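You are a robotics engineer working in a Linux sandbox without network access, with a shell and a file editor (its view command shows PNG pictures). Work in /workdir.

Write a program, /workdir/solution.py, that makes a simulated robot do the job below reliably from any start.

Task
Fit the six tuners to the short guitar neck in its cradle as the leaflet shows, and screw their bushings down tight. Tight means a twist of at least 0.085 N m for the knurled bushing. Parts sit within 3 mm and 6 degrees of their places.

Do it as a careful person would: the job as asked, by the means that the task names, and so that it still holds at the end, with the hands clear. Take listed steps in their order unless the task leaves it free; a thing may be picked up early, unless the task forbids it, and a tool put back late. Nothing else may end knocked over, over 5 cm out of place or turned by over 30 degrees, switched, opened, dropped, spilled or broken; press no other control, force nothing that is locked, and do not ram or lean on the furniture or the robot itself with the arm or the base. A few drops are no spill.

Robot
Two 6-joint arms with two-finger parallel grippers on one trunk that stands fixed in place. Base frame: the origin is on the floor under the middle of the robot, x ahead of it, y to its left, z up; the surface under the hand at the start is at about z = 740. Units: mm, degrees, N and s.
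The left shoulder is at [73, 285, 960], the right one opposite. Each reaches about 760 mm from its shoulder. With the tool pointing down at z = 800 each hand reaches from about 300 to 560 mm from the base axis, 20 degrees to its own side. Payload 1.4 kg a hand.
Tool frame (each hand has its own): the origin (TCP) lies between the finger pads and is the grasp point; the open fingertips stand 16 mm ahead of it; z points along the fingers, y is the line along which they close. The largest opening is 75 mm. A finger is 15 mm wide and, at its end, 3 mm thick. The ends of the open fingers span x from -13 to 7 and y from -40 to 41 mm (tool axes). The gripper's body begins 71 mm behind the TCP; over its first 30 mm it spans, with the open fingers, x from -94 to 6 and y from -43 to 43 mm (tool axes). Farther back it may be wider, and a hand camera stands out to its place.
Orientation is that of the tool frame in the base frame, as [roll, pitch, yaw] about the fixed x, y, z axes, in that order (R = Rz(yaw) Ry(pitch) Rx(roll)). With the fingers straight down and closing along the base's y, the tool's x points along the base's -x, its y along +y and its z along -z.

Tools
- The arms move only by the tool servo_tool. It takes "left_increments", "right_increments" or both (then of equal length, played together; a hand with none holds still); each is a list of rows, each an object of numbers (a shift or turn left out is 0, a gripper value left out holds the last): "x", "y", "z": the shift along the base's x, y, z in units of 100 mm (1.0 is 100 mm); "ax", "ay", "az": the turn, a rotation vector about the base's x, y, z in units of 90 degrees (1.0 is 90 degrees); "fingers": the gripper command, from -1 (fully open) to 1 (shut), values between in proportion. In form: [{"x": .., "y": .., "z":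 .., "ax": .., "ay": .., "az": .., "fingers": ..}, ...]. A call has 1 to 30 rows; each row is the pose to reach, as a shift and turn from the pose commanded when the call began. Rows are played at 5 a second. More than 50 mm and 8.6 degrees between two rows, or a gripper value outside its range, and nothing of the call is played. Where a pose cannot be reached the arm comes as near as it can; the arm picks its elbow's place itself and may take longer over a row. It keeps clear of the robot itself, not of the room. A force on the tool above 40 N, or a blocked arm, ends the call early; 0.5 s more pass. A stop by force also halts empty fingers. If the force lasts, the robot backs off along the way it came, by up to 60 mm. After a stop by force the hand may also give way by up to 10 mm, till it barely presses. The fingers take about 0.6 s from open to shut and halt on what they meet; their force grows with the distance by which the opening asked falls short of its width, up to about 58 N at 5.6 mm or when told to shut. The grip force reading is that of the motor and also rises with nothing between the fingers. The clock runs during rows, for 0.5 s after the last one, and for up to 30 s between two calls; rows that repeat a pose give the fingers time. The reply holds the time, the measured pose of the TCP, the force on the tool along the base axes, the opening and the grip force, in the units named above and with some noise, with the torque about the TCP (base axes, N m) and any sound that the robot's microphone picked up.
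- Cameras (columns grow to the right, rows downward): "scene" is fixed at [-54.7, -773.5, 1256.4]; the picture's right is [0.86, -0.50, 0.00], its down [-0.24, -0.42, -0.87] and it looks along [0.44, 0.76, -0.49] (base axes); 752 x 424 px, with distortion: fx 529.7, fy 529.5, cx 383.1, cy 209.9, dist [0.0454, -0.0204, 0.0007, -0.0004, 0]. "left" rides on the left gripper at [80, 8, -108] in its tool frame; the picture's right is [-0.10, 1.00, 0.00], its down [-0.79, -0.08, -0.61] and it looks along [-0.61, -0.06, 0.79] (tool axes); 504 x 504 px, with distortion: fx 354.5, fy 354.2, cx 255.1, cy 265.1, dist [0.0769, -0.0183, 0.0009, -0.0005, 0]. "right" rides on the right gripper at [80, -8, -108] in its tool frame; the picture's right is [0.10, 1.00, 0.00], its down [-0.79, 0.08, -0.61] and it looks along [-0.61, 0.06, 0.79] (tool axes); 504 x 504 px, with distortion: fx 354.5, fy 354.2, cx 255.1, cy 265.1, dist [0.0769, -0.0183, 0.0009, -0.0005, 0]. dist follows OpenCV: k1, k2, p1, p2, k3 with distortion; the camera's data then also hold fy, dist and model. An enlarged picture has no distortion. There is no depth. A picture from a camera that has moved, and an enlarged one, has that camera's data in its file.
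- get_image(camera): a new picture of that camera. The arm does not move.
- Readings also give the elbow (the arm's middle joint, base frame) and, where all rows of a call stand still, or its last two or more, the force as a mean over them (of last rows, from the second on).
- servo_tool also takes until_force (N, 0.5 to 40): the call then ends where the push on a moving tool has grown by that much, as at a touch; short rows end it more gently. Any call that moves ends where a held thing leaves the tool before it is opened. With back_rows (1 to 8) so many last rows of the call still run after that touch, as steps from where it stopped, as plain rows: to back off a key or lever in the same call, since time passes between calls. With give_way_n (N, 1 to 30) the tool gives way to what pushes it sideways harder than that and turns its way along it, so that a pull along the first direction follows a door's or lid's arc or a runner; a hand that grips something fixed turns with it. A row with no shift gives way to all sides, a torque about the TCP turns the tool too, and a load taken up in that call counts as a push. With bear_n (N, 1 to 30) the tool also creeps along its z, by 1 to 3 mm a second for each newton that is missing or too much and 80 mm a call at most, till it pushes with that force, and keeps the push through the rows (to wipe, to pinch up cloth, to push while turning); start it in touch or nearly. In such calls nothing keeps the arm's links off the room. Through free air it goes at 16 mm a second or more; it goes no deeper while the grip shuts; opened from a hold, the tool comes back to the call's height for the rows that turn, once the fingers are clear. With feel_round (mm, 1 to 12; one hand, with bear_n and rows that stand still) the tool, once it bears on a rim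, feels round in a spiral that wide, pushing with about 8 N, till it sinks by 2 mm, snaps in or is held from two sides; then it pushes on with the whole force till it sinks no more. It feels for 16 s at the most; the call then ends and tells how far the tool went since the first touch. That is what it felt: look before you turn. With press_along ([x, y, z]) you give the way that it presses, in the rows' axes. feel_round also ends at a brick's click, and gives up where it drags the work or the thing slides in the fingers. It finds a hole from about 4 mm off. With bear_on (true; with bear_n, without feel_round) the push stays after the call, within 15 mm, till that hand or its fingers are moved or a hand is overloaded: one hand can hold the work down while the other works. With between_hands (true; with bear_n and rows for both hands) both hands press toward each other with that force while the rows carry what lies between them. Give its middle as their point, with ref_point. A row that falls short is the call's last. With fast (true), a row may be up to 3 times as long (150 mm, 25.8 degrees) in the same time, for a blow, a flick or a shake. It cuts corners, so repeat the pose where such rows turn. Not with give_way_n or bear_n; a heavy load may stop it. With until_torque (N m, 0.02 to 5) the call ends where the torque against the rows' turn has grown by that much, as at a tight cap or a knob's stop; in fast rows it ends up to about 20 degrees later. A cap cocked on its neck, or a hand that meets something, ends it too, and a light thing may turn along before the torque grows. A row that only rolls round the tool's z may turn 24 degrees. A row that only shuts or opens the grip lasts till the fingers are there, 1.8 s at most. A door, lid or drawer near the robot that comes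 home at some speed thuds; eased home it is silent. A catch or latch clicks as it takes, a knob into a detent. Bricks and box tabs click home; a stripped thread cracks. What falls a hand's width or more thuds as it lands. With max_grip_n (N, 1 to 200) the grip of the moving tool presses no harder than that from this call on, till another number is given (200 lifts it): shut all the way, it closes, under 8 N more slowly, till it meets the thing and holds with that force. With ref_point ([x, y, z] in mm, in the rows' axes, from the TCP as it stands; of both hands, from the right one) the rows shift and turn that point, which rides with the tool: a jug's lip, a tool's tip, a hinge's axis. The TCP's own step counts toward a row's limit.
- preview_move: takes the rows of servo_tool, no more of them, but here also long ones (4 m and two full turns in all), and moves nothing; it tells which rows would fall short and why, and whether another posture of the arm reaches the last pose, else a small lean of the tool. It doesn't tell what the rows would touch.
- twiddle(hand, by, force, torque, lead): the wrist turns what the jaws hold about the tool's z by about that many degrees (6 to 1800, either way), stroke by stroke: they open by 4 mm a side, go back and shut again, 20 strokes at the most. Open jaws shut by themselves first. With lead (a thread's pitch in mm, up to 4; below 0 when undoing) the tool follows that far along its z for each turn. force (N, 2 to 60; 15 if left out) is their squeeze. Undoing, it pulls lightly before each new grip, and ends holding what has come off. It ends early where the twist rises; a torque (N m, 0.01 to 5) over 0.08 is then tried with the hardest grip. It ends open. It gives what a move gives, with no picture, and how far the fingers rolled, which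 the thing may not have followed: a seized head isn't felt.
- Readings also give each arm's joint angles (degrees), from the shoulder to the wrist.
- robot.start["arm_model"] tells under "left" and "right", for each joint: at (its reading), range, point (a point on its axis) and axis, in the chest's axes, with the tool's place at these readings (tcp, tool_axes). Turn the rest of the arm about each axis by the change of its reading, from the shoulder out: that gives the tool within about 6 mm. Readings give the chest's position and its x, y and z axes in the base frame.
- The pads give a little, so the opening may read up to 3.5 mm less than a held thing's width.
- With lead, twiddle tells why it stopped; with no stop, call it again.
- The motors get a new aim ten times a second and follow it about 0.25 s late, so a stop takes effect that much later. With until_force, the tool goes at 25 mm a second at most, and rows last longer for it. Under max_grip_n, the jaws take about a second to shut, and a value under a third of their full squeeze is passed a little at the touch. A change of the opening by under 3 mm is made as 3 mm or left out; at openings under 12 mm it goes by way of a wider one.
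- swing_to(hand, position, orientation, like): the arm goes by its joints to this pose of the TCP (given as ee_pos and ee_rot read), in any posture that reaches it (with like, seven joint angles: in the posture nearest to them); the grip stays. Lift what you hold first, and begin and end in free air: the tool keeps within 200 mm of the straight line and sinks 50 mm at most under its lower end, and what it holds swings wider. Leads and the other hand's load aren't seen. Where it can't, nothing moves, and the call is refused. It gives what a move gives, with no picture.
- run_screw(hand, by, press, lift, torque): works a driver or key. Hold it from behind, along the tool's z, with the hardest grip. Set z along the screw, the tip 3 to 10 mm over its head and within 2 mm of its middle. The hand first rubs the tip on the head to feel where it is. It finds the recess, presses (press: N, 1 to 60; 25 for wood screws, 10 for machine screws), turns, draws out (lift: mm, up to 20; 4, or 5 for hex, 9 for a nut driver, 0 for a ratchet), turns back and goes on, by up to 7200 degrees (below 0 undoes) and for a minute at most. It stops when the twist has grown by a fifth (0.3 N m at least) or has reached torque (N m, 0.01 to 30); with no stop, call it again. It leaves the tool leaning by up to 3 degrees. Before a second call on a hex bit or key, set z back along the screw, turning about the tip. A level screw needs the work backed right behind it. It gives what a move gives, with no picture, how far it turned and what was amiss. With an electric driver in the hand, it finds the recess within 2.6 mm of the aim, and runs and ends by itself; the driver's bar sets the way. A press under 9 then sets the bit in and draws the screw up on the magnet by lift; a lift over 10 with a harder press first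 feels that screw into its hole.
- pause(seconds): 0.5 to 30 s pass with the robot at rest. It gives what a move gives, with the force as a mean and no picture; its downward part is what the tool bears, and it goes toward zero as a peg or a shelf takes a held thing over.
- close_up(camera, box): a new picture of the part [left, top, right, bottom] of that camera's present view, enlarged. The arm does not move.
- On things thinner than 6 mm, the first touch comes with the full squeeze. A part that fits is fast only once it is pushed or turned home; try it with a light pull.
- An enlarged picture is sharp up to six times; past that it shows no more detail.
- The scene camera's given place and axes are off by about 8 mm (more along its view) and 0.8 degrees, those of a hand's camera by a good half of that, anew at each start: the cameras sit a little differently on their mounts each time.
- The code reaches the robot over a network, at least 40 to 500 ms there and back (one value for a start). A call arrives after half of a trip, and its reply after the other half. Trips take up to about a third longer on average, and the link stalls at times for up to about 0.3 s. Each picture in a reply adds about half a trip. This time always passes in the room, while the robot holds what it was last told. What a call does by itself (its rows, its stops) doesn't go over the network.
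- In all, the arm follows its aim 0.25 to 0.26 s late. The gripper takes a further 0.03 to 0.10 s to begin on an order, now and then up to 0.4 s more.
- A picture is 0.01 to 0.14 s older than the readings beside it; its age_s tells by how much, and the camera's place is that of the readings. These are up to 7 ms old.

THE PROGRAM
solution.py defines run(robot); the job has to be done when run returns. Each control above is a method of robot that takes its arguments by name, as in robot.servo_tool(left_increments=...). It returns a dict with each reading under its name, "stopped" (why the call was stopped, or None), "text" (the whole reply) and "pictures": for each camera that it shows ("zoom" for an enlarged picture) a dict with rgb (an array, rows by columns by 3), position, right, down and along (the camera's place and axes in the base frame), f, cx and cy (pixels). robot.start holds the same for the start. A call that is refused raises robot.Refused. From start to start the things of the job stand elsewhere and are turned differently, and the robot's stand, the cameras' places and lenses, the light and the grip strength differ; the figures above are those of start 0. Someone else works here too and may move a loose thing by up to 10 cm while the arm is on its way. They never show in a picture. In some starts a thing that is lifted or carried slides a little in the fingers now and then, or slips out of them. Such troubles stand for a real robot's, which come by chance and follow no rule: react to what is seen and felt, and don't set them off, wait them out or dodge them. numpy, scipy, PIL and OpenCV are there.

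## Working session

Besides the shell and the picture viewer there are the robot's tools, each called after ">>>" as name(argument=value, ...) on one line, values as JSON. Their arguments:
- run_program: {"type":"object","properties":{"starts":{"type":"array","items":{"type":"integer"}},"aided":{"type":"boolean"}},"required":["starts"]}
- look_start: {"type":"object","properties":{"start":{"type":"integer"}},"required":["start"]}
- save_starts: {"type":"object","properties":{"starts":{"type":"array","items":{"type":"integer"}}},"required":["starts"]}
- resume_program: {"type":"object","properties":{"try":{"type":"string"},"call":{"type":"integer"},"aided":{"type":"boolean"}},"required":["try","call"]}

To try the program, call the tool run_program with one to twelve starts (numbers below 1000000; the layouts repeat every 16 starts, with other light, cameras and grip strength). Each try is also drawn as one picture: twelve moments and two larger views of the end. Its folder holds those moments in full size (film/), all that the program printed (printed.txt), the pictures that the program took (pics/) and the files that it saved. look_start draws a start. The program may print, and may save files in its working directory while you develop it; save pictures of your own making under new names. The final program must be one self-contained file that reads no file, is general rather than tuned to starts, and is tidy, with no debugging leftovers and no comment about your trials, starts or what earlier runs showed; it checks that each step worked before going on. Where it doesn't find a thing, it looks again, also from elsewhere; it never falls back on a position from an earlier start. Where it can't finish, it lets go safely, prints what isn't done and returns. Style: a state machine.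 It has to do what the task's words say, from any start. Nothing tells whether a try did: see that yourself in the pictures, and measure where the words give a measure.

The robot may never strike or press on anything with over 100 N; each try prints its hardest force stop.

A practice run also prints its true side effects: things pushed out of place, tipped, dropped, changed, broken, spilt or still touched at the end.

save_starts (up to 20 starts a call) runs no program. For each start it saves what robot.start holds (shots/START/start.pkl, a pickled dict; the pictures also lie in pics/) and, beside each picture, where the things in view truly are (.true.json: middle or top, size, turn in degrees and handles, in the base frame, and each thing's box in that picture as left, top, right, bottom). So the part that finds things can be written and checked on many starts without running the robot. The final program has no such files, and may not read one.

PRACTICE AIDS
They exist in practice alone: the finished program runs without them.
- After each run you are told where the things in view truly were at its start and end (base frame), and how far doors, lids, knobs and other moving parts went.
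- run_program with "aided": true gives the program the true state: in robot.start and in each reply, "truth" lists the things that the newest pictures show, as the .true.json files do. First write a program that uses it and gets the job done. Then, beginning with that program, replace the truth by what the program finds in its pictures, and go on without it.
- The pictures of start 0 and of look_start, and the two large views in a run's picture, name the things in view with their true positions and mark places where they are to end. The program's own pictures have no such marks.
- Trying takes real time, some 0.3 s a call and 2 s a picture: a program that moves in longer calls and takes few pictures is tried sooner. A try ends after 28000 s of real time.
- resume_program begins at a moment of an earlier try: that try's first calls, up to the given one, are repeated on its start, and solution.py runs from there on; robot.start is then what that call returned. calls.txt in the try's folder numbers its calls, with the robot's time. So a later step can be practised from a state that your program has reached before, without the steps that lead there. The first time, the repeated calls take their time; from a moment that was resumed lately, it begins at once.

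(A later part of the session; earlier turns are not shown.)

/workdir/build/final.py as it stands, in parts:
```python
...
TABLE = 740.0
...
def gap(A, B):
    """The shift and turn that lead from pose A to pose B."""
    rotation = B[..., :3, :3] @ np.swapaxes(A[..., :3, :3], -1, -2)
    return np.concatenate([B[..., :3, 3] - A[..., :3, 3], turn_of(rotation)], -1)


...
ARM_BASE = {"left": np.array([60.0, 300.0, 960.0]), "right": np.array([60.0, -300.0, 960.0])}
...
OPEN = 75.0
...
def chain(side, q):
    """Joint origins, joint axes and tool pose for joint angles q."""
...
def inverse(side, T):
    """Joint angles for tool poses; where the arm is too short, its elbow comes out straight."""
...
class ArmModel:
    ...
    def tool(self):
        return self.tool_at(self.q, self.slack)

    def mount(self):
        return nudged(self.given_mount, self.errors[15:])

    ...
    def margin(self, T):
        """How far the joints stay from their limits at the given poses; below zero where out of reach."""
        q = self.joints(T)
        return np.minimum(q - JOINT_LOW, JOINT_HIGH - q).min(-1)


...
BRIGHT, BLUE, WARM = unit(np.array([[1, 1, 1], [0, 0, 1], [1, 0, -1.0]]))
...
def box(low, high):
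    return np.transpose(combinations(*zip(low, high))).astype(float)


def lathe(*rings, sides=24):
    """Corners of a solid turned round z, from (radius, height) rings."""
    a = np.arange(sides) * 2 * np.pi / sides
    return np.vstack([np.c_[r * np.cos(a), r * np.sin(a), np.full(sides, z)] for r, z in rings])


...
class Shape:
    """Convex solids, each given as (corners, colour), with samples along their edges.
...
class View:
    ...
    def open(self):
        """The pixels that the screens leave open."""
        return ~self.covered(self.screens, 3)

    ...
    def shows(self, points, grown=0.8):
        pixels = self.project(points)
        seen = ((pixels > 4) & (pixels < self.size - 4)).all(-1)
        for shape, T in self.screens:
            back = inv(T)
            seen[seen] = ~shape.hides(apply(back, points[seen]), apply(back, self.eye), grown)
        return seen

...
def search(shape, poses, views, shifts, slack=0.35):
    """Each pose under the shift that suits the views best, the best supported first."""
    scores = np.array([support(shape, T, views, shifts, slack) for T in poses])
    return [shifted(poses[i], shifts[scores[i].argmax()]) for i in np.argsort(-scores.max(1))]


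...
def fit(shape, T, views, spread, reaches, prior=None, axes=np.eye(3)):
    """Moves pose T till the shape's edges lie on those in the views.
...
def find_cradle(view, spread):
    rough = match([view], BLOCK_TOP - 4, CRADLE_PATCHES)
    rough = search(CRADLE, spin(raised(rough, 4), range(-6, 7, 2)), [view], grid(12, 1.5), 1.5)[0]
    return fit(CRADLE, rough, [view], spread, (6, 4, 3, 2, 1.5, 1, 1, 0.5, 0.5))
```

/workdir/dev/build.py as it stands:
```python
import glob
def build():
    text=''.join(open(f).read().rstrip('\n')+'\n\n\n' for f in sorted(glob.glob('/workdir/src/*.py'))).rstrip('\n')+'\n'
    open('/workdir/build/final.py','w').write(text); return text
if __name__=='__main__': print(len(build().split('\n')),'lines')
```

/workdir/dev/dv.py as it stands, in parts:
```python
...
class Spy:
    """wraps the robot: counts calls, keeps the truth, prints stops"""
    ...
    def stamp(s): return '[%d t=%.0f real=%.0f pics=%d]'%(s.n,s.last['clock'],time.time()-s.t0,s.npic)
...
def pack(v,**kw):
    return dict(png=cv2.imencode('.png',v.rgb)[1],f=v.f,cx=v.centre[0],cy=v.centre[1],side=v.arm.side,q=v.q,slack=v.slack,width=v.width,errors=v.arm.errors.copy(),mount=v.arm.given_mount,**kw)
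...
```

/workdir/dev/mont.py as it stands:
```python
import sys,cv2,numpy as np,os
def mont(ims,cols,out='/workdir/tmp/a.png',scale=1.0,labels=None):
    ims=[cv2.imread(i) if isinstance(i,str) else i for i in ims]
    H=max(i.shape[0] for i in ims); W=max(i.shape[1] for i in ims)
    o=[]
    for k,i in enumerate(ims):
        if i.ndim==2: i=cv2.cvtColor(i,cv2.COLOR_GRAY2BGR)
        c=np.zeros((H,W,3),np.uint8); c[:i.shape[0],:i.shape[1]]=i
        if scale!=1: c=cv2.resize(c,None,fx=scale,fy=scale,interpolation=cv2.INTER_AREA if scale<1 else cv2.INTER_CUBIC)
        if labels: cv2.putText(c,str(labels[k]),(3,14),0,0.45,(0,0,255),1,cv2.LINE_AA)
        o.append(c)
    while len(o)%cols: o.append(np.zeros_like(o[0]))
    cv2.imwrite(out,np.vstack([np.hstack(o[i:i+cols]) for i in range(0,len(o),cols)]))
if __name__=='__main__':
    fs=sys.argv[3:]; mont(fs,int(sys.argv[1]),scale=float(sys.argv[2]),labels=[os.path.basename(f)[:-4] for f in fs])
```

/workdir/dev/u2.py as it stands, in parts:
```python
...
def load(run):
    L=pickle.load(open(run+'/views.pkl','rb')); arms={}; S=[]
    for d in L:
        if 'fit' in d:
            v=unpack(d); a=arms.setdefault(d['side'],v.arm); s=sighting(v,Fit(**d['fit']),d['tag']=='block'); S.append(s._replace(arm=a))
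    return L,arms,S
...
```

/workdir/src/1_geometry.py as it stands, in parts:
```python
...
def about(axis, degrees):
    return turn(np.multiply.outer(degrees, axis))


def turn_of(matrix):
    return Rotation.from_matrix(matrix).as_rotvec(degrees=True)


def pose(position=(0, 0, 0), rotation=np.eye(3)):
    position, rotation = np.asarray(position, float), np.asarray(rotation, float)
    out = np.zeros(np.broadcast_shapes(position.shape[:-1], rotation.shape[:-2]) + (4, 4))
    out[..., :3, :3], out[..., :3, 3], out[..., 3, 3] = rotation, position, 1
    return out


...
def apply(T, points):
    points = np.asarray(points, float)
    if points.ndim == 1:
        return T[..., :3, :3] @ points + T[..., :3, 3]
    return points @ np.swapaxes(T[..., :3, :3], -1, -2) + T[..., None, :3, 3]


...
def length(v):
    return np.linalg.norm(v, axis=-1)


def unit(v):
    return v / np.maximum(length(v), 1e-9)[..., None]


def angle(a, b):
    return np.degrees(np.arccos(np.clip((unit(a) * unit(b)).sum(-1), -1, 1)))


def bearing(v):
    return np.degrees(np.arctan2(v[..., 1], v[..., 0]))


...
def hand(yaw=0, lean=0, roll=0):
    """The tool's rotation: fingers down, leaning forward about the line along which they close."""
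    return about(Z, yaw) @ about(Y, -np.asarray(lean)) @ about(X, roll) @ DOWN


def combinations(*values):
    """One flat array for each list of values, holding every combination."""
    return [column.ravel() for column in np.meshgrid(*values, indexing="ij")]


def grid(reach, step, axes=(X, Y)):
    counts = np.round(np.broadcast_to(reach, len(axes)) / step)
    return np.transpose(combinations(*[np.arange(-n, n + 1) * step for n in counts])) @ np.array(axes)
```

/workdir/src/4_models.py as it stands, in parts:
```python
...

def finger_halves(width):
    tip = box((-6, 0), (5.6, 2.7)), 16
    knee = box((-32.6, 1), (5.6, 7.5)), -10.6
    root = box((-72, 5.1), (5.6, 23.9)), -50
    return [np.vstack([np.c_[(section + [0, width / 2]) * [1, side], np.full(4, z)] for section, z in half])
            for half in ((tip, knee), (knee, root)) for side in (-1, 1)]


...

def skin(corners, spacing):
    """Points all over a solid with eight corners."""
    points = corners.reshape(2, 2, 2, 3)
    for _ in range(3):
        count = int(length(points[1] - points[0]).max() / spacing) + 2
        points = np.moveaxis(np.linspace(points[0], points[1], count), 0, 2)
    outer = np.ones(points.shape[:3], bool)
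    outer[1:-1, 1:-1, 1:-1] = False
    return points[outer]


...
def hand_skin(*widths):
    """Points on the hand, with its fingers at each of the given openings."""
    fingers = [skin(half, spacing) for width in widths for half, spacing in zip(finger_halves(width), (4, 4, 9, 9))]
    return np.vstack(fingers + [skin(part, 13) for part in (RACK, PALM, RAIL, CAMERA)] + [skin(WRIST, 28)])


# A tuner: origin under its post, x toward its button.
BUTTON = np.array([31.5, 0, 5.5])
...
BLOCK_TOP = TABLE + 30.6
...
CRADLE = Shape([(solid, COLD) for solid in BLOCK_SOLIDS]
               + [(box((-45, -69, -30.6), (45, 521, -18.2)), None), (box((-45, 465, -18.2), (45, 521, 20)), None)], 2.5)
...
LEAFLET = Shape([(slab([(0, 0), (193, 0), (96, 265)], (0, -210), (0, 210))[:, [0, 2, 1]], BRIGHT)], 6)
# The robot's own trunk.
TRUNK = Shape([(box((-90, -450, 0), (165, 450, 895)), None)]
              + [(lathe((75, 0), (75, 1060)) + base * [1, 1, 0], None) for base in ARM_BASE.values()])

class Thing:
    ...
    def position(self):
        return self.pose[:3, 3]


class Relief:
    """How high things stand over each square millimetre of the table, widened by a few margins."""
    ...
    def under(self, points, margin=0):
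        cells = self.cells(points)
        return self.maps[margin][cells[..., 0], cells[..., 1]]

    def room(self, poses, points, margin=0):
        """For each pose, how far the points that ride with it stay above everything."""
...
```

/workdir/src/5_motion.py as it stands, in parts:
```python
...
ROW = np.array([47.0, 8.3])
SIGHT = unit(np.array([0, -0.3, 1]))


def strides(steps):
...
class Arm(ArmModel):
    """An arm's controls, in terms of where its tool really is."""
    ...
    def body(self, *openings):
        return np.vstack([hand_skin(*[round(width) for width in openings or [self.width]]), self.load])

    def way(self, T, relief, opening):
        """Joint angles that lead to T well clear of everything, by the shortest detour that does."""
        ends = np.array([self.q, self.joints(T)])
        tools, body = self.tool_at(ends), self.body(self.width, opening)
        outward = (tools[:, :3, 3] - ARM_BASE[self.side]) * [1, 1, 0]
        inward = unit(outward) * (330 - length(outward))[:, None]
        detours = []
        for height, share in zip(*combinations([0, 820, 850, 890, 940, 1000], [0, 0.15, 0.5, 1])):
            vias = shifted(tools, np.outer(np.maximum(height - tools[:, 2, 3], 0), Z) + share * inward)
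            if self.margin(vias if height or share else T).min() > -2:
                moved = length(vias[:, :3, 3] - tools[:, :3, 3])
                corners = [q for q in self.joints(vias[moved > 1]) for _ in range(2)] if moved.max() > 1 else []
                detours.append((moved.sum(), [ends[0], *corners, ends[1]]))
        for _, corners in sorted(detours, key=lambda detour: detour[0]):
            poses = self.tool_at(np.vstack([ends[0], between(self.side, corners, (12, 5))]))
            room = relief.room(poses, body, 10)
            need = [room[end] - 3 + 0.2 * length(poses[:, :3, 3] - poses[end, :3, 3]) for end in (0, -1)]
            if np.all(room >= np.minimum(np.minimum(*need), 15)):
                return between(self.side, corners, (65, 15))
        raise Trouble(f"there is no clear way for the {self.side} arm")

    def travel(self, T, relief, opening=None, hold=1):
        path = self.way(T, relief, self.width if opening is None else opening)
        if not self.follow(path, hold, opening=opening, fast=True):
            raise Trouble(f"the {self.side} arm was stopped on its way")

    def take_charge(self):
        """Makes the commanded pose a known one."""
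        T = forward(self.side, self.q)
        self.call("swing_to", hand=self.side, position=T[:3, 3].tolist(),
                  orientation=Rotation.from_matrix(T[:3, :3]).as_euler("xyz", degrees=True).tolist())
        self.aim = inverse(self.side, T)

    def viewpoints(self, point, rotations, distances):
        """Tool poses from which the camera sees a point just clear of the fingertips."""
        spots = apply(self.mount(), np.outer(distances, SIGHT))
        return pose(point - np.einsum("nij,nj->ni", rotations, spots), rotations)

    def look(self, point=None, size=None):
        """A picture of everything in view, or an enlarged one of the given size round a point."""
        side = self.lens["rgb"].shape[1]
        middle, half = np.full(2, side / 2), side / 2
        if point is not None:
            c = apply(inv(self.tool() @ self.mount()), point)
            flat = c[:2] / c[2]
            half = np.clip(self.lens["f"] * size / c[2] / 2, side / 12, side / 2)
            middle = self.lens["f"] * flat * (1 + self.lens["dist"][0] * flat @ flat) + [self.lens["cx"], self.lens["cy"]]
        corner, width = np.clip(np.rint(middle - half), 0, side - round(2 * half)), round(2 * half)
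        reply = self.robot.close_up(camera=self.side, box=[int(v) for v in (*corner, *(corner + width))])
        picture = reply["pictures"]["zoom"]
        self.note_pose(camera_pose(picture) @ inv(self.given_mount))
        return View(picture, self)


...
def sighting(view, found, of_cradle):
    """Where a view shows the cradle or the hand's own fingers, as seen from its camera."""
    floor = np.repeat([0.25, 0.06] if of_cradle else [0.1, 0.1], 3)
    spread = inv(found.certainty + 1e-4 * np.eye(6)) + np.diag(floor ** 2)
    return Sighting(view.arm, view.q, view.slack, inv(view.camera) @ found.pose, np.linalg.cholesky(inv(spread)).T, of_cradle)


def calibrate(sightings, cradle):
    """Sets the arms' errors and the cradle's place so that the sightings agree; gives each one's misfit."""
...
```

View /workdir/tmp/a.png

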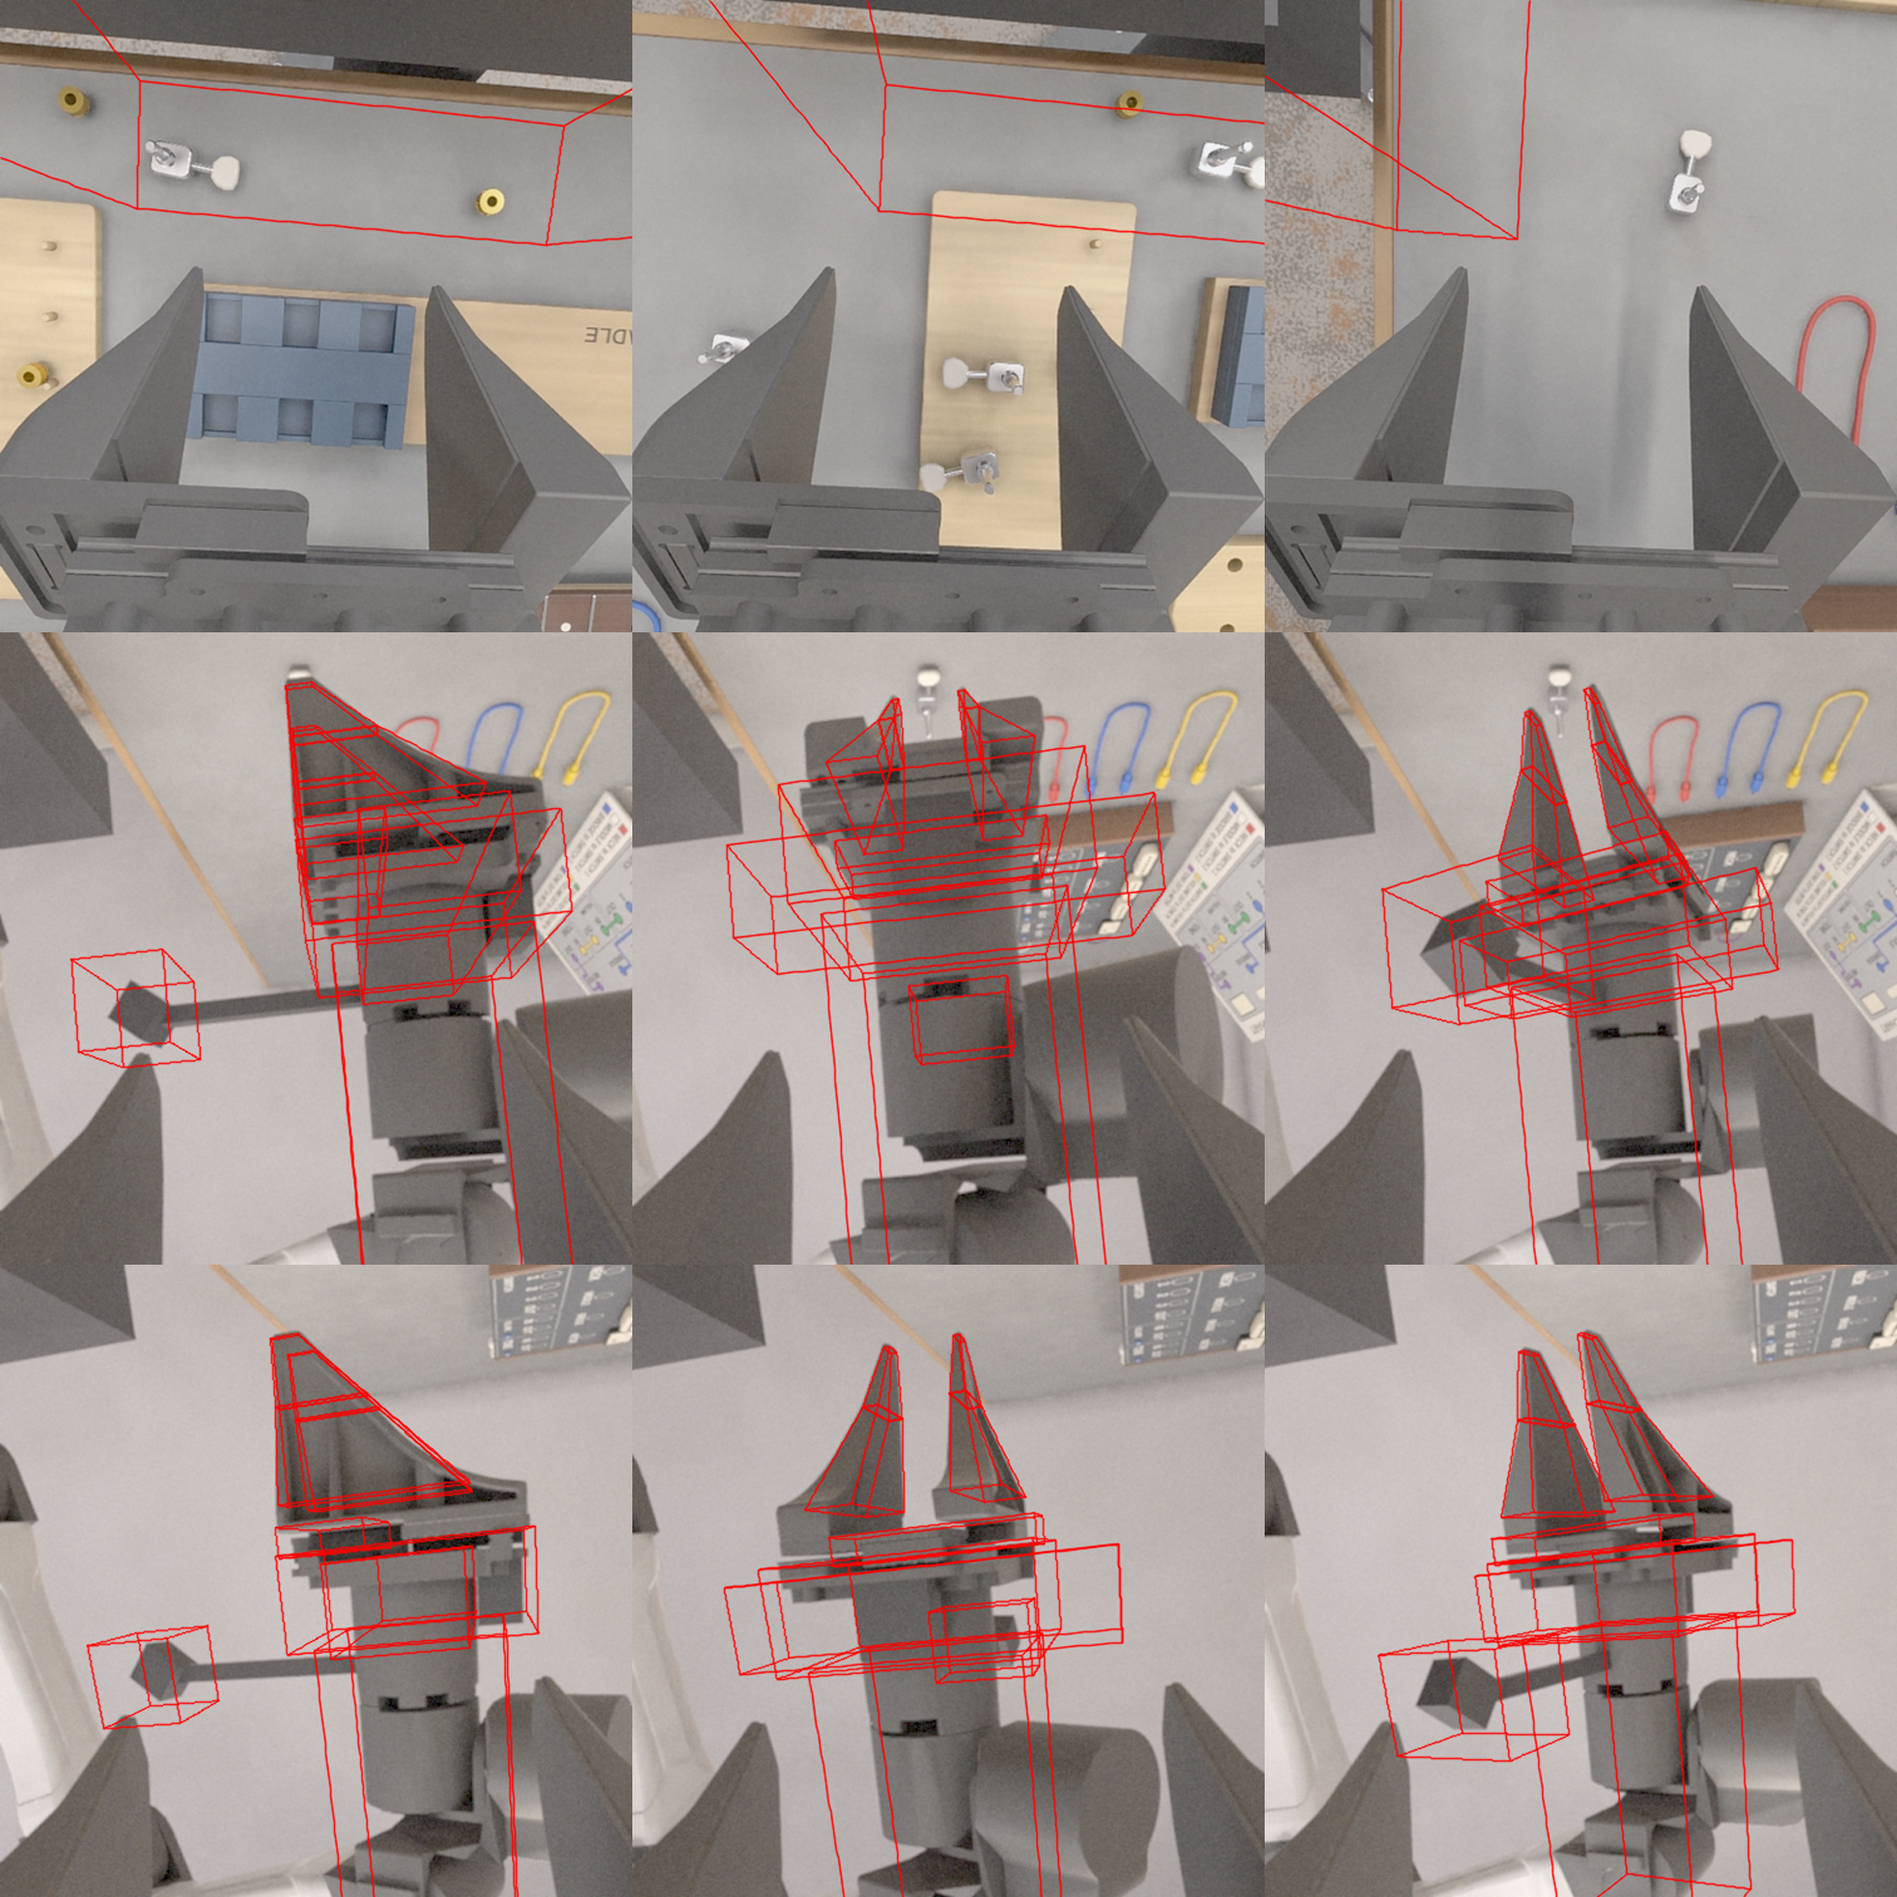

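```bash
cd /workdir/dev; cat > u5.py <<'E'
from dv import *
import json,glob
# slab corners from the scene cameras of several starts
from scipy.optimize import least_squares
obs=[(0,'RFT',(396,357)),(0,'RFB',(396,402)),(0,'LFT',(199,116))]
ims=[]
for n in (0,1,3,4,6,10,11,14,16,32):
    c=json.load(open(f'../shots/{n}/pics/000_scene.json')); im=cv2.imread(f'../shots/{n}/pics/000_scene.png'); im=np.uint8(255*(im/255.)**.5)
    R=np.array([c['right'],c['down'],c['along']]); P=box((-60,-400,830),(130,400,870))
    for i in range(8):
        for b in (1,2,4):
            if not i&b:
                p=(np.linspace(P[i],P[i|b],40)-c['position'])@R.T; p=p[p[:,2]>30]; px=p[:,:2]/p[:,2:]*c['f']+[c['cx'],c['cy']]
                if len(px)>1: cv2.polylines(im,[np.int32(px)],False,(0,0,255),1,cv2.LINE_AA)
    ims.append(im)
mont(ims[:9],3,scale=.85)
E
python3 u5.py
```

```text
(no output)
```

View /workdir/tmp/a.png

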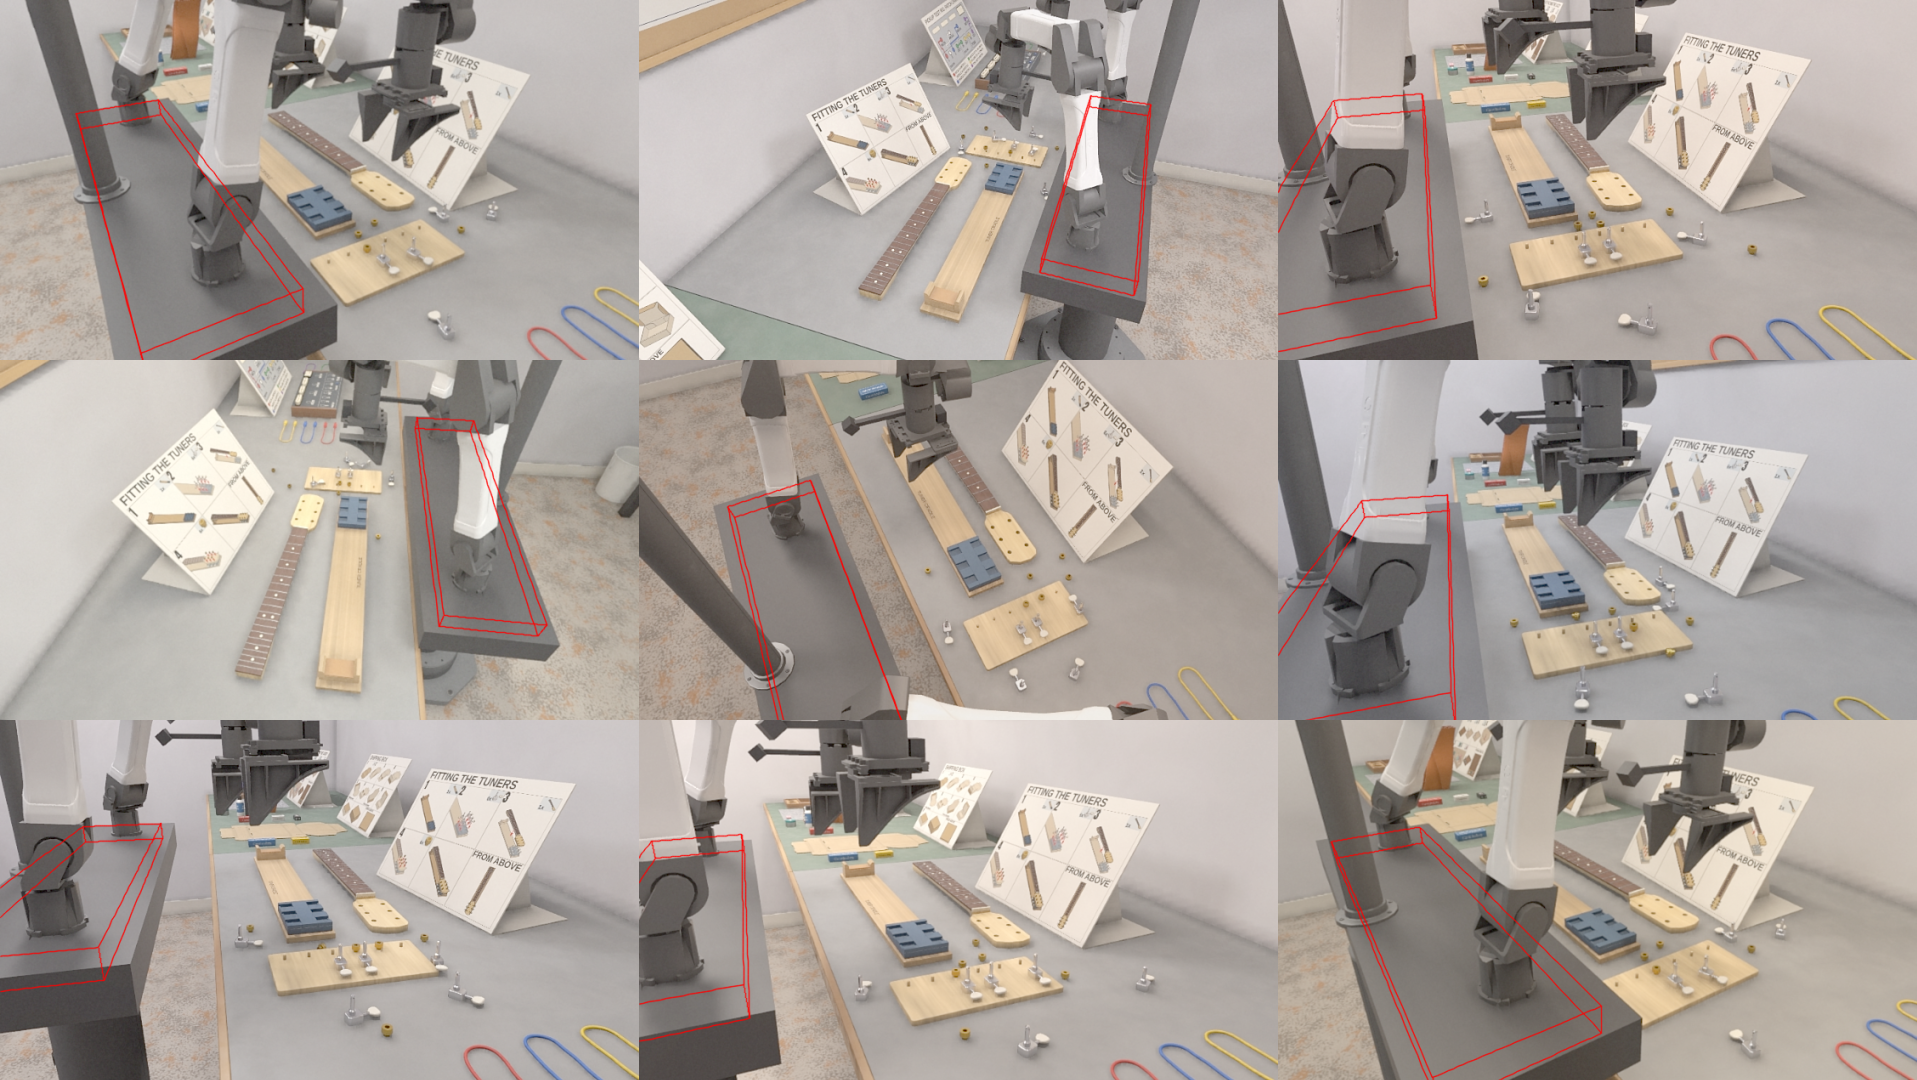

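```bash
cd /workdir
python3 - <<'E'
s=open('src/4_models.py').read()
a=s.index('def finger_halves'); b=s.index('def skin')
s=s[:a]+'''def finger_parts(width):
    """The tips, roots and feet of both fingers, as solids with eight corners."""
    sections = [np.c_[box(low, high), np.full(4, z)] + [0, width / 2, 0] for low, high, z in (
        ((-6, 0), (5.6, 2.7), 16), ((-32.6, 1), (5.6, 7.5), -10.6), ((-72, 5.1), (5.6, 23.9), -50),
        ((-94, 4), (5.6, 30), -51), ((-94, 4), (5.6, 30), -64))]
    return [np.vstack(sections[k:k + 2]) * [1, side, 1] for k in (0, 1, 3) for side in (-1, 1)]


PALM = box((-94, -45, -110), (6, 45, -60))
WRIST = box((-76, -32, -200), (-12, 32, -110))
CAMERA = apply(pose([89, 0, -120], about(Y, -38)), box((-12, -21, -12), (12, 21, 12)))
CAMERA_ROD = box((-12, -13, -124), (80, 13, -109))


@lru_cache(maxsize=None)
def gripper(width):
    return Shape(list(zip(finger_parts(width) + [PALM], [-BRIGHT] * 4 + [None] * 3)))


'''+s[b:]
a=s.index('    fingers = [skin('); b=s.index('# A tuner: origin')
s=s[:a]+'''    fingers = [skin(part, spacing) for width in widths for part, spacing in zip(finger_parts(width), (4, 4, 9, 9, 13, 13))]
    return np.vstack(fingers + [skin(part, 13) for part in (PALM, CAMERA, CAMERA_ROD)] + [skin(WRIST, 32)])


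'''+s[b:]
s=s.replace('''TRUNK = Shape([(box((-90, -450, 0), (165, 450, 895)), None)]
              + [(lathe((75, 0), (75, 1060)) + base * [1, 1, 0], None) for base in ARM_BASE.values()])''','''TRUNK = Shape([(box((-90, -440, 810), (162, 440, 854)), None)]
              + [(lathe((58, 810), (58, 1100)) + base * [1, 1, 0], None) for base in ARM_BASE.values()])''')
open('src/4_models.py','w').write(s)
s=open('src/5_motion.py').read()
s=s.replace('''    def way(self, T, relief, opening):''','''    def room(self, relief, tools, body, margin):
        """For each tool pose, how far hand and wrist stay above everything."""
        origins, axes, _ = chain(self.side, inverse(self.side, tools))
        joints = np.stack([origins[:, 3], origins[:, 4], origins[:, 4] - 65 * axes[:, 4]], 1)[:, :, None] + WRIST_BALL
        wrist = (joints[..., 2] - relief.under(joints, margin)).min((1, 2))
        apart = length(tools[:, :2, 3] - ARM_BASE[self.side][:2] * [1, -1]) - 240
        return np.min([relief.room(tools, body, margin), wrist, apart], axis=0)

    def way(self, T, relief, opening):''')
s=s.replace("room = relief.room(poses, body, 10)","room = self.room(relief, poses, body, 10)")
s=s.replace('''SIGHT = unit(np.array([0, -0.3, 1]))
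''','''SIGHT = unit(np.array([0, -0.3, 1]))
WRIST_BALL = 44 * unit(grid(1, 1, (X, Y, Z)))
''')
s=s.replace('''    def look(self, point=None, size=None):''','''    def vantage(self, point, distance, relief, unlike=()):
        """The cost and tool pose of the best view of a point, from other directions than the given eyes."""
        yaw, lean, stretch = combinations(range(-180, 180, 15), range(-30, 46, 15), (0.8, 1, 1.25, 1.55))
        tools = self.viewpoints(point, hand(yaw, lean), distance * stretch)
        eyes = (tools @ self.mount())[:, :3, 3]
        cost = ((angle(eyes - point, Z) - 15) / 20) ** 2 + 12 * np.log(stretch) ** 2 + self.journey(tools)
        for eye in unlike:
            cost += np.maximum(45 - angle(eyes - point, eye - point), 0) / 5
        sight = point + unit(eyes - point)[:, None] * np.arange(25, 200, 5)[:, None]
        cost[(self.margin(tools) < 3) | (sight[..., 2] < relief.under(sight, 10)).any(1)] = np.inf
        best = np.argsort(cost)[:150]
        cost = np.where(self.room(relief, tools[best], self.body(OPEN), 10) > 15, cost[best], np.inf)
        return cost.min(), tools[best[cost.argmin()]]

    def journey(self, tools):
        """Roughly how long it takes to get to each tool pose, in units of two seconds."""
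        return np.abs((self.joints(tools) - self.q) / [90, 90, 90, 120, 120, 160]).max(-1)

    def look(self, point=None, size=None):''')
open('src/5_motion.py','w').write(s)
E
python3 dev/build.py
cat > solution.py <<'E'
import sys
sys.path.insert(0,'/workdir/dev')
from dv import *
def run(robot):
    robot=Spy(robot); log=[]
    try: go(robot,log)
    finally: pickle.dump(log,open('views.pkl','wb'))
def go(robot,log):
    arms=L,R=[Arm(s,robot) for s in ('left','right')]; known={}
    def look(a,tag,p=None,size=None):
        v=a.look(p,size); log.append(pack(v,tag=tag,truth=robot.truth,point=p,force=a.force,torque=a.torque,aim=a.aim,t=robot.last['clock']))
        for t in robot.truth: known[(t['name'],tuple(np.round(np.array(t['centre'])/4)))]=t
        return v
    trunk=Thing(TRUNK,np.eye(4))
    def unknown(x): return [trunk,Thing(Shape([(box((100,-800,0),(950,800,810)),None),(box((x,-800,0),(950,800,1010)),None)]),np.eye(4))]
    relief=Relief(unknown(560))
    for a in arms: a.take_charge()
    park=lambda a:pose(ARM_BASE[a.side]*[0,1.65,0]+[230,0,990],hand(45*np.sign(ARM_BASE[a.side][1])))
    R.travel(park(R),relief)
    L.travel(pose([320,30,980],hand(-15,8)),relief,hold=2)
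    v=look(L,'first'); f=find_cradle(v,(15,15,15,6,6,6)); print('cradle',f.pose[:3,3],turn_of(f.pose[:3,:3]),f.support,robot.stamp())
    cradle=Thing(CRADLE,pose([*f.pose[:2,3],BLOCK_TOP],about(Z,bearing(f.pose[:3,0]))))
    relief=Relief(unknown(cradle.position[0]+220))
    S=[]
    for a in arms:
        mine=[]
        yaw,lean,roll,dist=combinations(range(-150,151,15),(-25,-10,5,20,35),(-20,0,20),(170,210,260))
        T=a.viewpoints(cradle.position,hand(yaw,lean,roll),dist)
        slant=angle((T@a.mount())[:,:3,3]-cradle.position,Z)
        T=T[(a.margin(T)>10)&(slant<55)&(slant>15)]; T=T[a.room(relief,T,a.body(),10)>20]
        q=a.joints(T); feat=q/[15,15,20,25,20,60]
        pick=[int(np.argmin(np.abs(q[:,4:]).sum(1)+length(T[:,:3,3]-cradle.position-[0,0,200])))]
        while len(pick)<12: pick.append(int(length(feat[:,None]-feat[pick]).min(1).argmax()))
        print(a.side,len(T),'candidates')
        order=[pick.pop(0)]
        while pick:
            k=min(pick,key=lambda i:length(feat[i]-feat[order[-1]])); pick.remove(k); order.append(k)
        for n,i in enumerate(order):
            w={1:45,2:16}.get(n,75)
            a.travel(T[i],relief,w,hold=2)
            if n==0:
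                v=look(a,'block'); f=find_cradle(v,(15,15,15,6,6,6))
            else:
                v=look(a,'block',cradle.position,190)
                f=fit(CRADLE,search(CRADLE,[cradle.pose],[v],grid(15,1.5),1.5)[0],[v],(10,10,10,4,4,4),(4,3,2,1,1,.5,.5))
            log[-1]['fit']=f._asdict()
            if f.support>.3: mine.append(sighting(v,f,True))
            e=gap(cradle.pose,f.pose); sup=f.support
            if n<3:
                v=look(a,'fingers',apply(a.tool(),[0,0,0]),max(a.width+40,70)); v.screens=[]; G=gripper(a.width)
                f=fit(G,search(G,[v.tool],[v],grid(9,.75,v.camera[:3,:2].T),.75)[0],[v],(6,6,6,1,1,1),(3,2,1,1,.5,.5)); log[-1]['fit']=f._asdict()
                print('  fingers',gap(v.tool,f.pose),f.support)
                mine.append(sighting(v,f,False))
            if n in (5,8):
                for k in range(2):
                    robot.pause(seconds=.5); v=look(a,'again',cradle.position,190); g=fit(CRADLE,f.pose,[v],(10,10,10,4,4,4),(2,1,1,.5,.5)); print('    again',gap(f.pose,g.pose),a.q-log[-2]['q'])
            m=calibrate(S+mine if a is R else mine,cradle)
            print(' ',n,a.q.round(),'pred err',e,'sup %.2f'%sup,'misfit max %.1f'%m.max(),robot.stamp())
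        S+=mine; print(a.side,'errors',a.errors,'cradle',cradle.position,bearing(cradle.pose[:3,0]),'lag',a.lag); print(m)
        if a is L: L.travel(park(L),relief)
    log.append(dict(tag='calib',errors={a.side:a.errors for a in arms},cradle=cradle.pose))
    tc=[t for t in known.values() if 'cradle' in t['name']][0]; off=cradle.position-np.add(tc['centre'],[0,-225,0]); off[2]=0; print('frame offset',off)
    active=[R]
    def goto(p,d):
        opts=[(a.vantage(p,d,relief),a) for a in arms]; (c,T),a=min(opts,key=lambda o:o[0][0]+1.5*(o[1] is not active[0]))
        if c==np.inf: print('no view',p); return
        if a is not active[0]: active[0].travel(park(active[0]),relief); active[0]=a
        a.travel(T,relief,hold=2); print('view',p,a.side,a.q.round(),'cost %.1f'%c,robot.stamp()); return a
    def zooms(a,v):
        for t in list(known.values()):
            p=np.add(t['centre'],off)
            if ('sealed' in t['name'] or 'knurled' in t['name']) and t.get('n',0)<3 and v.shows(p+grid(12,12)).all() and length(p-v.eye)<460:
                key=(t['name'],tuple(t['centre'])); count[key]=count.get(key,0)+1
                if count[key]<=3: look(a,'part',p,75); log[-1]['target']=t
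    count={}
    for dx,dy in [(60,-200),(150,0),(150,200)]:
        a=goto(np.r_[cradle.position[:2]+[dx,dy],TABLE],380)
        if a: v=look(a,'wide'); zooms(a,v)
    lf=[t for t in known.values() if 'tuner leaflet' in t['name']]
    base=[trunk,Thing(Shape([(box((100,-800,0),(950,800,800)),None)]),np.eye(4))]
    if lf:
        Rz=about(Z,lf[0]['yaw']+90); relief=Relief(base+[Thing(LEAFLET,pose(np.r_[lf[0]['centre'][:2],TABLE]+off-Rz@[97,0,0],Rz))])
    rl=relief
    for dx,dy in [(-110,200),(-110,0),(210,50),(210,-140),(340,-220),(250,-330),(60,-350),(-110,-350),(-110,-170)]:
        a=goto(np.r_[cradle.position[:2]+[dx,dy],802],280)
        if a: v=look(a,'wide'); zooms(a,v)
    print(len(count),'parts',list(count.values()),robot.stamp())
E
```

```text
876 lines
```

>>> run_program(starts=[0,5], aided=true)

```text
start 0: the program ran to its end; ended at 126 s after 119 calls; force stops 0; side effects: none; picture: runs/030_start0/film.png
truly, at the start (base frame, mm): short guitar neck middle [472.0, 124.0, 753.0], turned -88.0 degrees; sealed tuner middle [332.0, -445.0, 760.0], turned -9.0 degrees; sealed tuner middle [625.0, -275.0, 760.0], turned -54.0 degrees; sealed tuner middle [337.0, -310.0, 769.0], turned 180.0 degrees; sealed tuner middle [397.0, -320.0, 769.0], turned -163.0 degrees; sealed tuner middle [207.0, -170.0, 760.0], turned -8.0 degrees; sealed tuner middle [526.0, -226.0, 760.0], turned -2.0 degrees; knurled bushing middle [215.0, -1.0, 746.0], turned -2.0 degrees; knurled bushing middle [347.0, -204.0, 746.0], turned 155.0 degrees; knurled bushing middle [331.0, -257.0, 755.0], turned -41.0 degrees; knurled bushing middle [396.0, -188.0, 746.0], turned -160.0 degrees; knurled bushing middle [525.0, -289.0, 746.0], turned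 -42.0 degrees; tuner board middle [357.0, -285.0, 749.0], turned -90.0 degrees; neck cradle middle [317.0, 120.0, 765.0], turned -90.0 degrees; red patch lead middle [439.0, -567.0, 743.0]; tuner leaflet middle [663.0, -21.0, 873.0], turned -93.0 degrees
truly, at the end (base frame, mm): short guitar neck middle [472.0, 124.0, 753.0], turned -88.0 degrees; sealed tuner middle [332.0, -445.0, 760.0], turned -9.0 degrees; sealed tuner middle [625.0, -275.0, 760.0], turned -54.0 degrees; sealed tuner middle [337.0, -310.0, 769.0], turned 180.0 degrees; sealed tuner middle [397.0, -320.0, 769.0], turned -163.0 degrees; sealed tuner middle [207.0, -170.0, 760.0], turned -8.0 degrees; sealed tuner middle [526.0, -226.0, 760.0], turned -2.0 degrees; knurled bushing middle [215.0, -1.0, 746.0], turned -2.0 degrees; knurled bushing middle [178.0, -236.0, 746.0], turned 95.0 degrees; knurled bushing middle [347.0, -204.0, 746.0], turned 155.0 degrees; knurled bushing middle [331.0, -257.0, 755.0], turned -41.0 degrees; knurled bushing middle [396.0, -188.0, 746.0], turned -160.0 degrees; knurled bushing middle [525.0, -289.0, 746.0], turned -42.0 degrees; tuner board middle [357.0, -285.0, 749.0], turned -90.0 degrees; carton middle [447.0, 610.0, 749.0], turned 0.0 degrees; red patch lead middle [439.0, -567.0, 743.0]
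truly, parts that move: shipping box right front ear turns from 90 (shut) to 0 (open) degrees: -0 at the start, -0 to -0 on the way, -0 at the end; shipping box right side turns from 90 (shut) to 0 (open) degrees: 0 at the start, 0 to 0 on the way, 0 at the end
. -24. -76.] pred err [-0.53  1.16 -0.3   0.87  0.09  0.06] sup 0.64 misfit max 10.6 [62 t=80 real=81 pics=32]
  7 [ 68.  30.  98.  65.  28. -22.] pred err [1.68 3.47 2.74 0.71 0.76 0.13] sup 0.72 misfit max 10.8 [64 t=83 real=84 pics=33]
    again [ 0.06  0.03 -0.02  0.03 -0.01 -0.  ] [ 0.   -0.01  0.01 -0.02  0.01 -0.01]
    again [ 0.1   0.06 -0.03  0.03 -0.01 -0.01] [ 0. -0.  0. -0.  0. -0.]
  8 [ 75.  10. 125.  44.  33. -50.] pred err [0.23 4.68 1.3  0.92 1.16 0.21] sup 0.65 misfit max 13.2 [70 t=88 real=90 pics=36]
  9 [ 72. -15. 149.  26.  28. -87.] pred err [ 1.75  0.96  1.22  0.34  0.55 -0.2 ] sup 0.60 misfit max 11.8 [72 t=90 real=93 pics=37]
  10 [ 57. -17. 142.  35.  23.  94.] pred err [-1.24  1.07 -0.65  0.75  0.84  0.5 ] sup 0.64 misfit max 11.5 [74 t=96 real=98 pics=38]
  11 [ 46.  17. 113.  54.  19. 107.] pred err [-0.69 -0.61 -0.53  0.49  0.66  0.45] sup 0.58 misfit max 12.7 [76 t=98 real=101 pics=39]
right errors [-0.44 -0.26  0.56  2.78 -0.54  0.02  0.    0.05 -0.05  0.85  0.06  0.   -2.89 -2.7  -3.28  2.83 -0.93 -4.34 -0.53 -0.04  0.22] cradle [ 301.03 -105.65  770.6 ] 0.15091040584187465 lag [0.06 0.17 0.14 0.5  0.53 0.55]
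[ 6.64  2.88  3.    0.97  2.92  2.13  7.18  4.15  9.43  6.56 10.59  6.26  5.87  2.66  8.12  7.19  2.2   5.38  2.67  5.36  3.61  1.25  3.62  3.17  8.79  8.54 12.67  8.8   6.27  8.23]
frame offset [-15.97  -0.65   0.  ]
no view [ 361.03 -305.65  740.  ]
no view [ 451.03 -105.65  740.  ]
no view [451.03  94.35 740.  ]
view [191.03  94.35 802.  ] right [ 58.  23.  87.  64. -14. 103.] cost 0.5 [77 t=101 real=104 pics=39]
view [ 191.03 -105.65  802.  ] right [ 50.  -8. 118.  68.   1.  79.] cost 0.4 [79 t=103 real=107 pics=40]
view [511.03 -55.65 802.  ] right [  9.  43.  62.  65. -29. 101.] cost 0.7 [87 t=108 real=115 pics=47]
view [ 511.03 -245.65  802.  ] right [ 5. 44. 49. 84.  1. 94.] cost 0.3 [90 t=110 real=118 pics=49]
view [ 641.03 -325.65  802.  ] right [-18.  70.  24.  73. -29. 104.] cost 1.0 [98 t=114 real=125 pics=56]
view [ 551.03 -435.65  802.  ] right [-26.  45.  51.  77. -14. 109.] cost 0.5 [102 t=116 real=129 pics=59]
view [ 361.03 -455.65  802.  ] right [-55.  27.  88.  75. -27.  62.] cost 0.5 [105 t=119 real=131 pics=61]
view [ 191.03 -455.65  802.  ] right [-76.  24.  95.  85. -14.  25.] cost 0.3 [108 t=121 real=134 pics=63]
view [ 191.03 -275.65  802.  ] right [-50.  -5. 130.  77. -19.  36.] cost 0.5 [111 t=124 real=136 pics=65]
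12 parts [2, 1, 2, 2, 3, 2, 2, 2, 2, 2, 3, 2] [119 t=124 real=141 pics=73]

start 5: the program crashed; ended at 139 s after 97 calls; force stops 1, the hardest at 40 N; side effects: none; picture: runs/030_start5/film.png
truly, at the start (base frame, mm): short guitar neck middle [569.0, 258.0, 753.0], turned -84.0 degrees; sealed tuner middle [393.0, -269.0, 760.0], turned -50.0 degrees; sealed tuner middle [300.0, 1.0, 760.0], turned 115.0 degrees; sealed tuner middle [437.0, -160.0, 769.0], turned -180.0 degrees; sealed tuner middle [477.0, -160.0, 769.0], turned -180.0 degrees; sealed tuner middle [376.0, -171.0, 769.0], turned -81.0 degrees; sealed tuner middle [602.0, -109.0, 762.0], turned -141.0 degrees; knurled bushing middle [315.0, 229.0, 746.0], turned 96.0 degrees; knurled bushing middle [708.0, -85.0, 746.0], turned 16.0 degrees; knurled bushing middle [465.0, -50.0, 746.0], turned -29.0 degrees; knurled bushing middle [428.0, -106.0, 755.0], turned -134.0 degrees; knurled bushing middle [504.0, -96.0, 755.0], turned 169.0 degrees; knurled bushing middle [614.0, -162.0, 746.0], turned -65.0 degrees; neck cradle middle [417.0, 270.0, 765.0], turned -90.0 degrees; red plug middle [519.0, -500.0, 746.0], turned 90.0 degrees; red patch lead middle [539.0, -417.0, 743.0]
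truly, at the end (base frame, mm): short guitar neck middle [569.0, 258.0, 753.0], turned -84.0 degrees; sealed tuner middle [393.0, -269.0, 760.0], turned -50.0 degrees; sealed tuner middle [300.0, 1.0, 760.0], turned 115.0 degrees; sealed tuner middle [437.0, -160.0, 769.0], turned -180.0 degrees; sealed tuner middle [477.0, -160.0, 769.0], turned -180.0 degrees; sealed tuner middle [376.0, -171.0, 769.0], turned -81.0 degrees; sealed tuner middle [602.0, -109.0, 762.0], turned -141.0 degrees; knurled bushing middle [315.0, 229.0, 746.0], turned 96.0 degrees; knurled bushing middle [708.0, -85.0, 746.0], turned 16.0 degrees; knurled bushing middle [465.0, -50.0, 746.0], turned -29.0 degrees; knurled bushing middle [428.0, -106.0, 755.0], turned -134.0 degrees; knurled bushing middle [504.0, -96.0, 755.0], turned 169.0 degrees; knurled bushing middle [614.0, -162.0, 746.0], turned -65.0 degrees; tuner board middle [457.0, -135.0, 749.0], turned -90.0 degrees; blue patch lead middle [621.0, -416.0, 743.0]; red patch lead middle [539.0, -417.0, 743.0]
01 -0.  ] [-0.01 -0.04  0.03  0.   -0.    0.  ]
  8 [ 28.  25. 105.  24. -24.  96.] pred err [-0.91 -1.   -1.41  0.5   0.13  0.21] sup 0.64 misfit max 45.5 [70 t=100 real=104 pics=36]
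  9 [55. 27. 94. 35. 22. 92.] pred err [-0.07 -1.09 -0.25  0.42  0.73 -0.19] sup 0.59 misfit max 44.8 [72 t=103 real=107 pics=37]
  10 [ 42.  45.  68.  48. -14. -47.] pred err [ 1.07 -0.14 -0.44  0.23  0.31  0.12] sup 0.68 misfit max 44.6 [74 t=106 real=112 pics=38]
  11 [ 36.  28.  92.  37. -22. -94.] pred err [ 1.07 -0.02 -0.52  0.42 -0.2  -0.09] sup 0.65 misfit max 44.2 [76 t=109 real=115 pics=39]
right errors [-1.59 -1.09  2.49  5.95 -0.8   0.01  0.    0.08 -0.44  0.77 -0.27  0.   11.75  1.18 -8.53  3.28  2.19 -0.6   0.14  0.07 -0.23] cradle [412.83  42.21 770.6 ] -0.8619969884280065 lag [0.08 0.27 0.21 0.65 0.64 0.57]
[ 3.11  4.26  3.28  1.06  4.98  1.05  3.77  6.12  7.55  4.09  2.18  5.16  4.86  3.29  2.96 44.21  2.86  6.35  1.69  6.69  1.77  6.92  5.18  4.8   0.82  3.57  4.37  6.91  3.12  4.38]
frame offset [-4.17 -2.79  0.  ]
no view [ 472.83 -157.79  740.  ]
no view [562.83  42.21 740.  ]
no view [562.83 242.21 740.  ]
view [302.83 242.21 802.  ] right [ 52.  54.  43.  66. -27. 113.] cost 1.4 [77 t=115 real=119 pics=39]
view [302.83  42.21 802.  ] right [54. 32. 67. 76.  1. 82.] cost 0.4 [80 t=118 real=123 pics=41]
view [622.83  92.21 802.  ] left [  -3.   67.   29.   74.   30. -112.] cost 1.4 [86 t=126 real=131 pics=45]
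view [622.83 -97.79 802.  ] right [  5.  55.  40.  67. -27. 111.] cost 0.8 [89 t=132 real=135 pics=46]
   [97] servo_tool stopped=stopped in row 11 (right hand): the force on the tool passed its limit at 40 N (the readings are from after the stop); the commanded pose is now the measured one | 
Traceback (most recent call last):
  File "solution.py", line 6, in run
    try: go(robot,log)
         ~~^^^^^^^^^^^
  File "solution.py", line 85, in go
    a=goto(np.r_[cradle.position[:2]+[dx,dy],802],280)
  File "solution.py", line 68, in goto
    a.travel(T,relief,hold=2); print('view',p,a.side,a.q.round(),'cost %.1f'%c,robot.stamp()); return a
    ~~~~~~~~^^^^^^^^^^^^^^^^^
  File "/workdir/build/final.py", line 730, in travel
    raise Trouble(f"the {self.side} arm was stopped on its way")
final.Trouble: the right arm was stopped on its way
```

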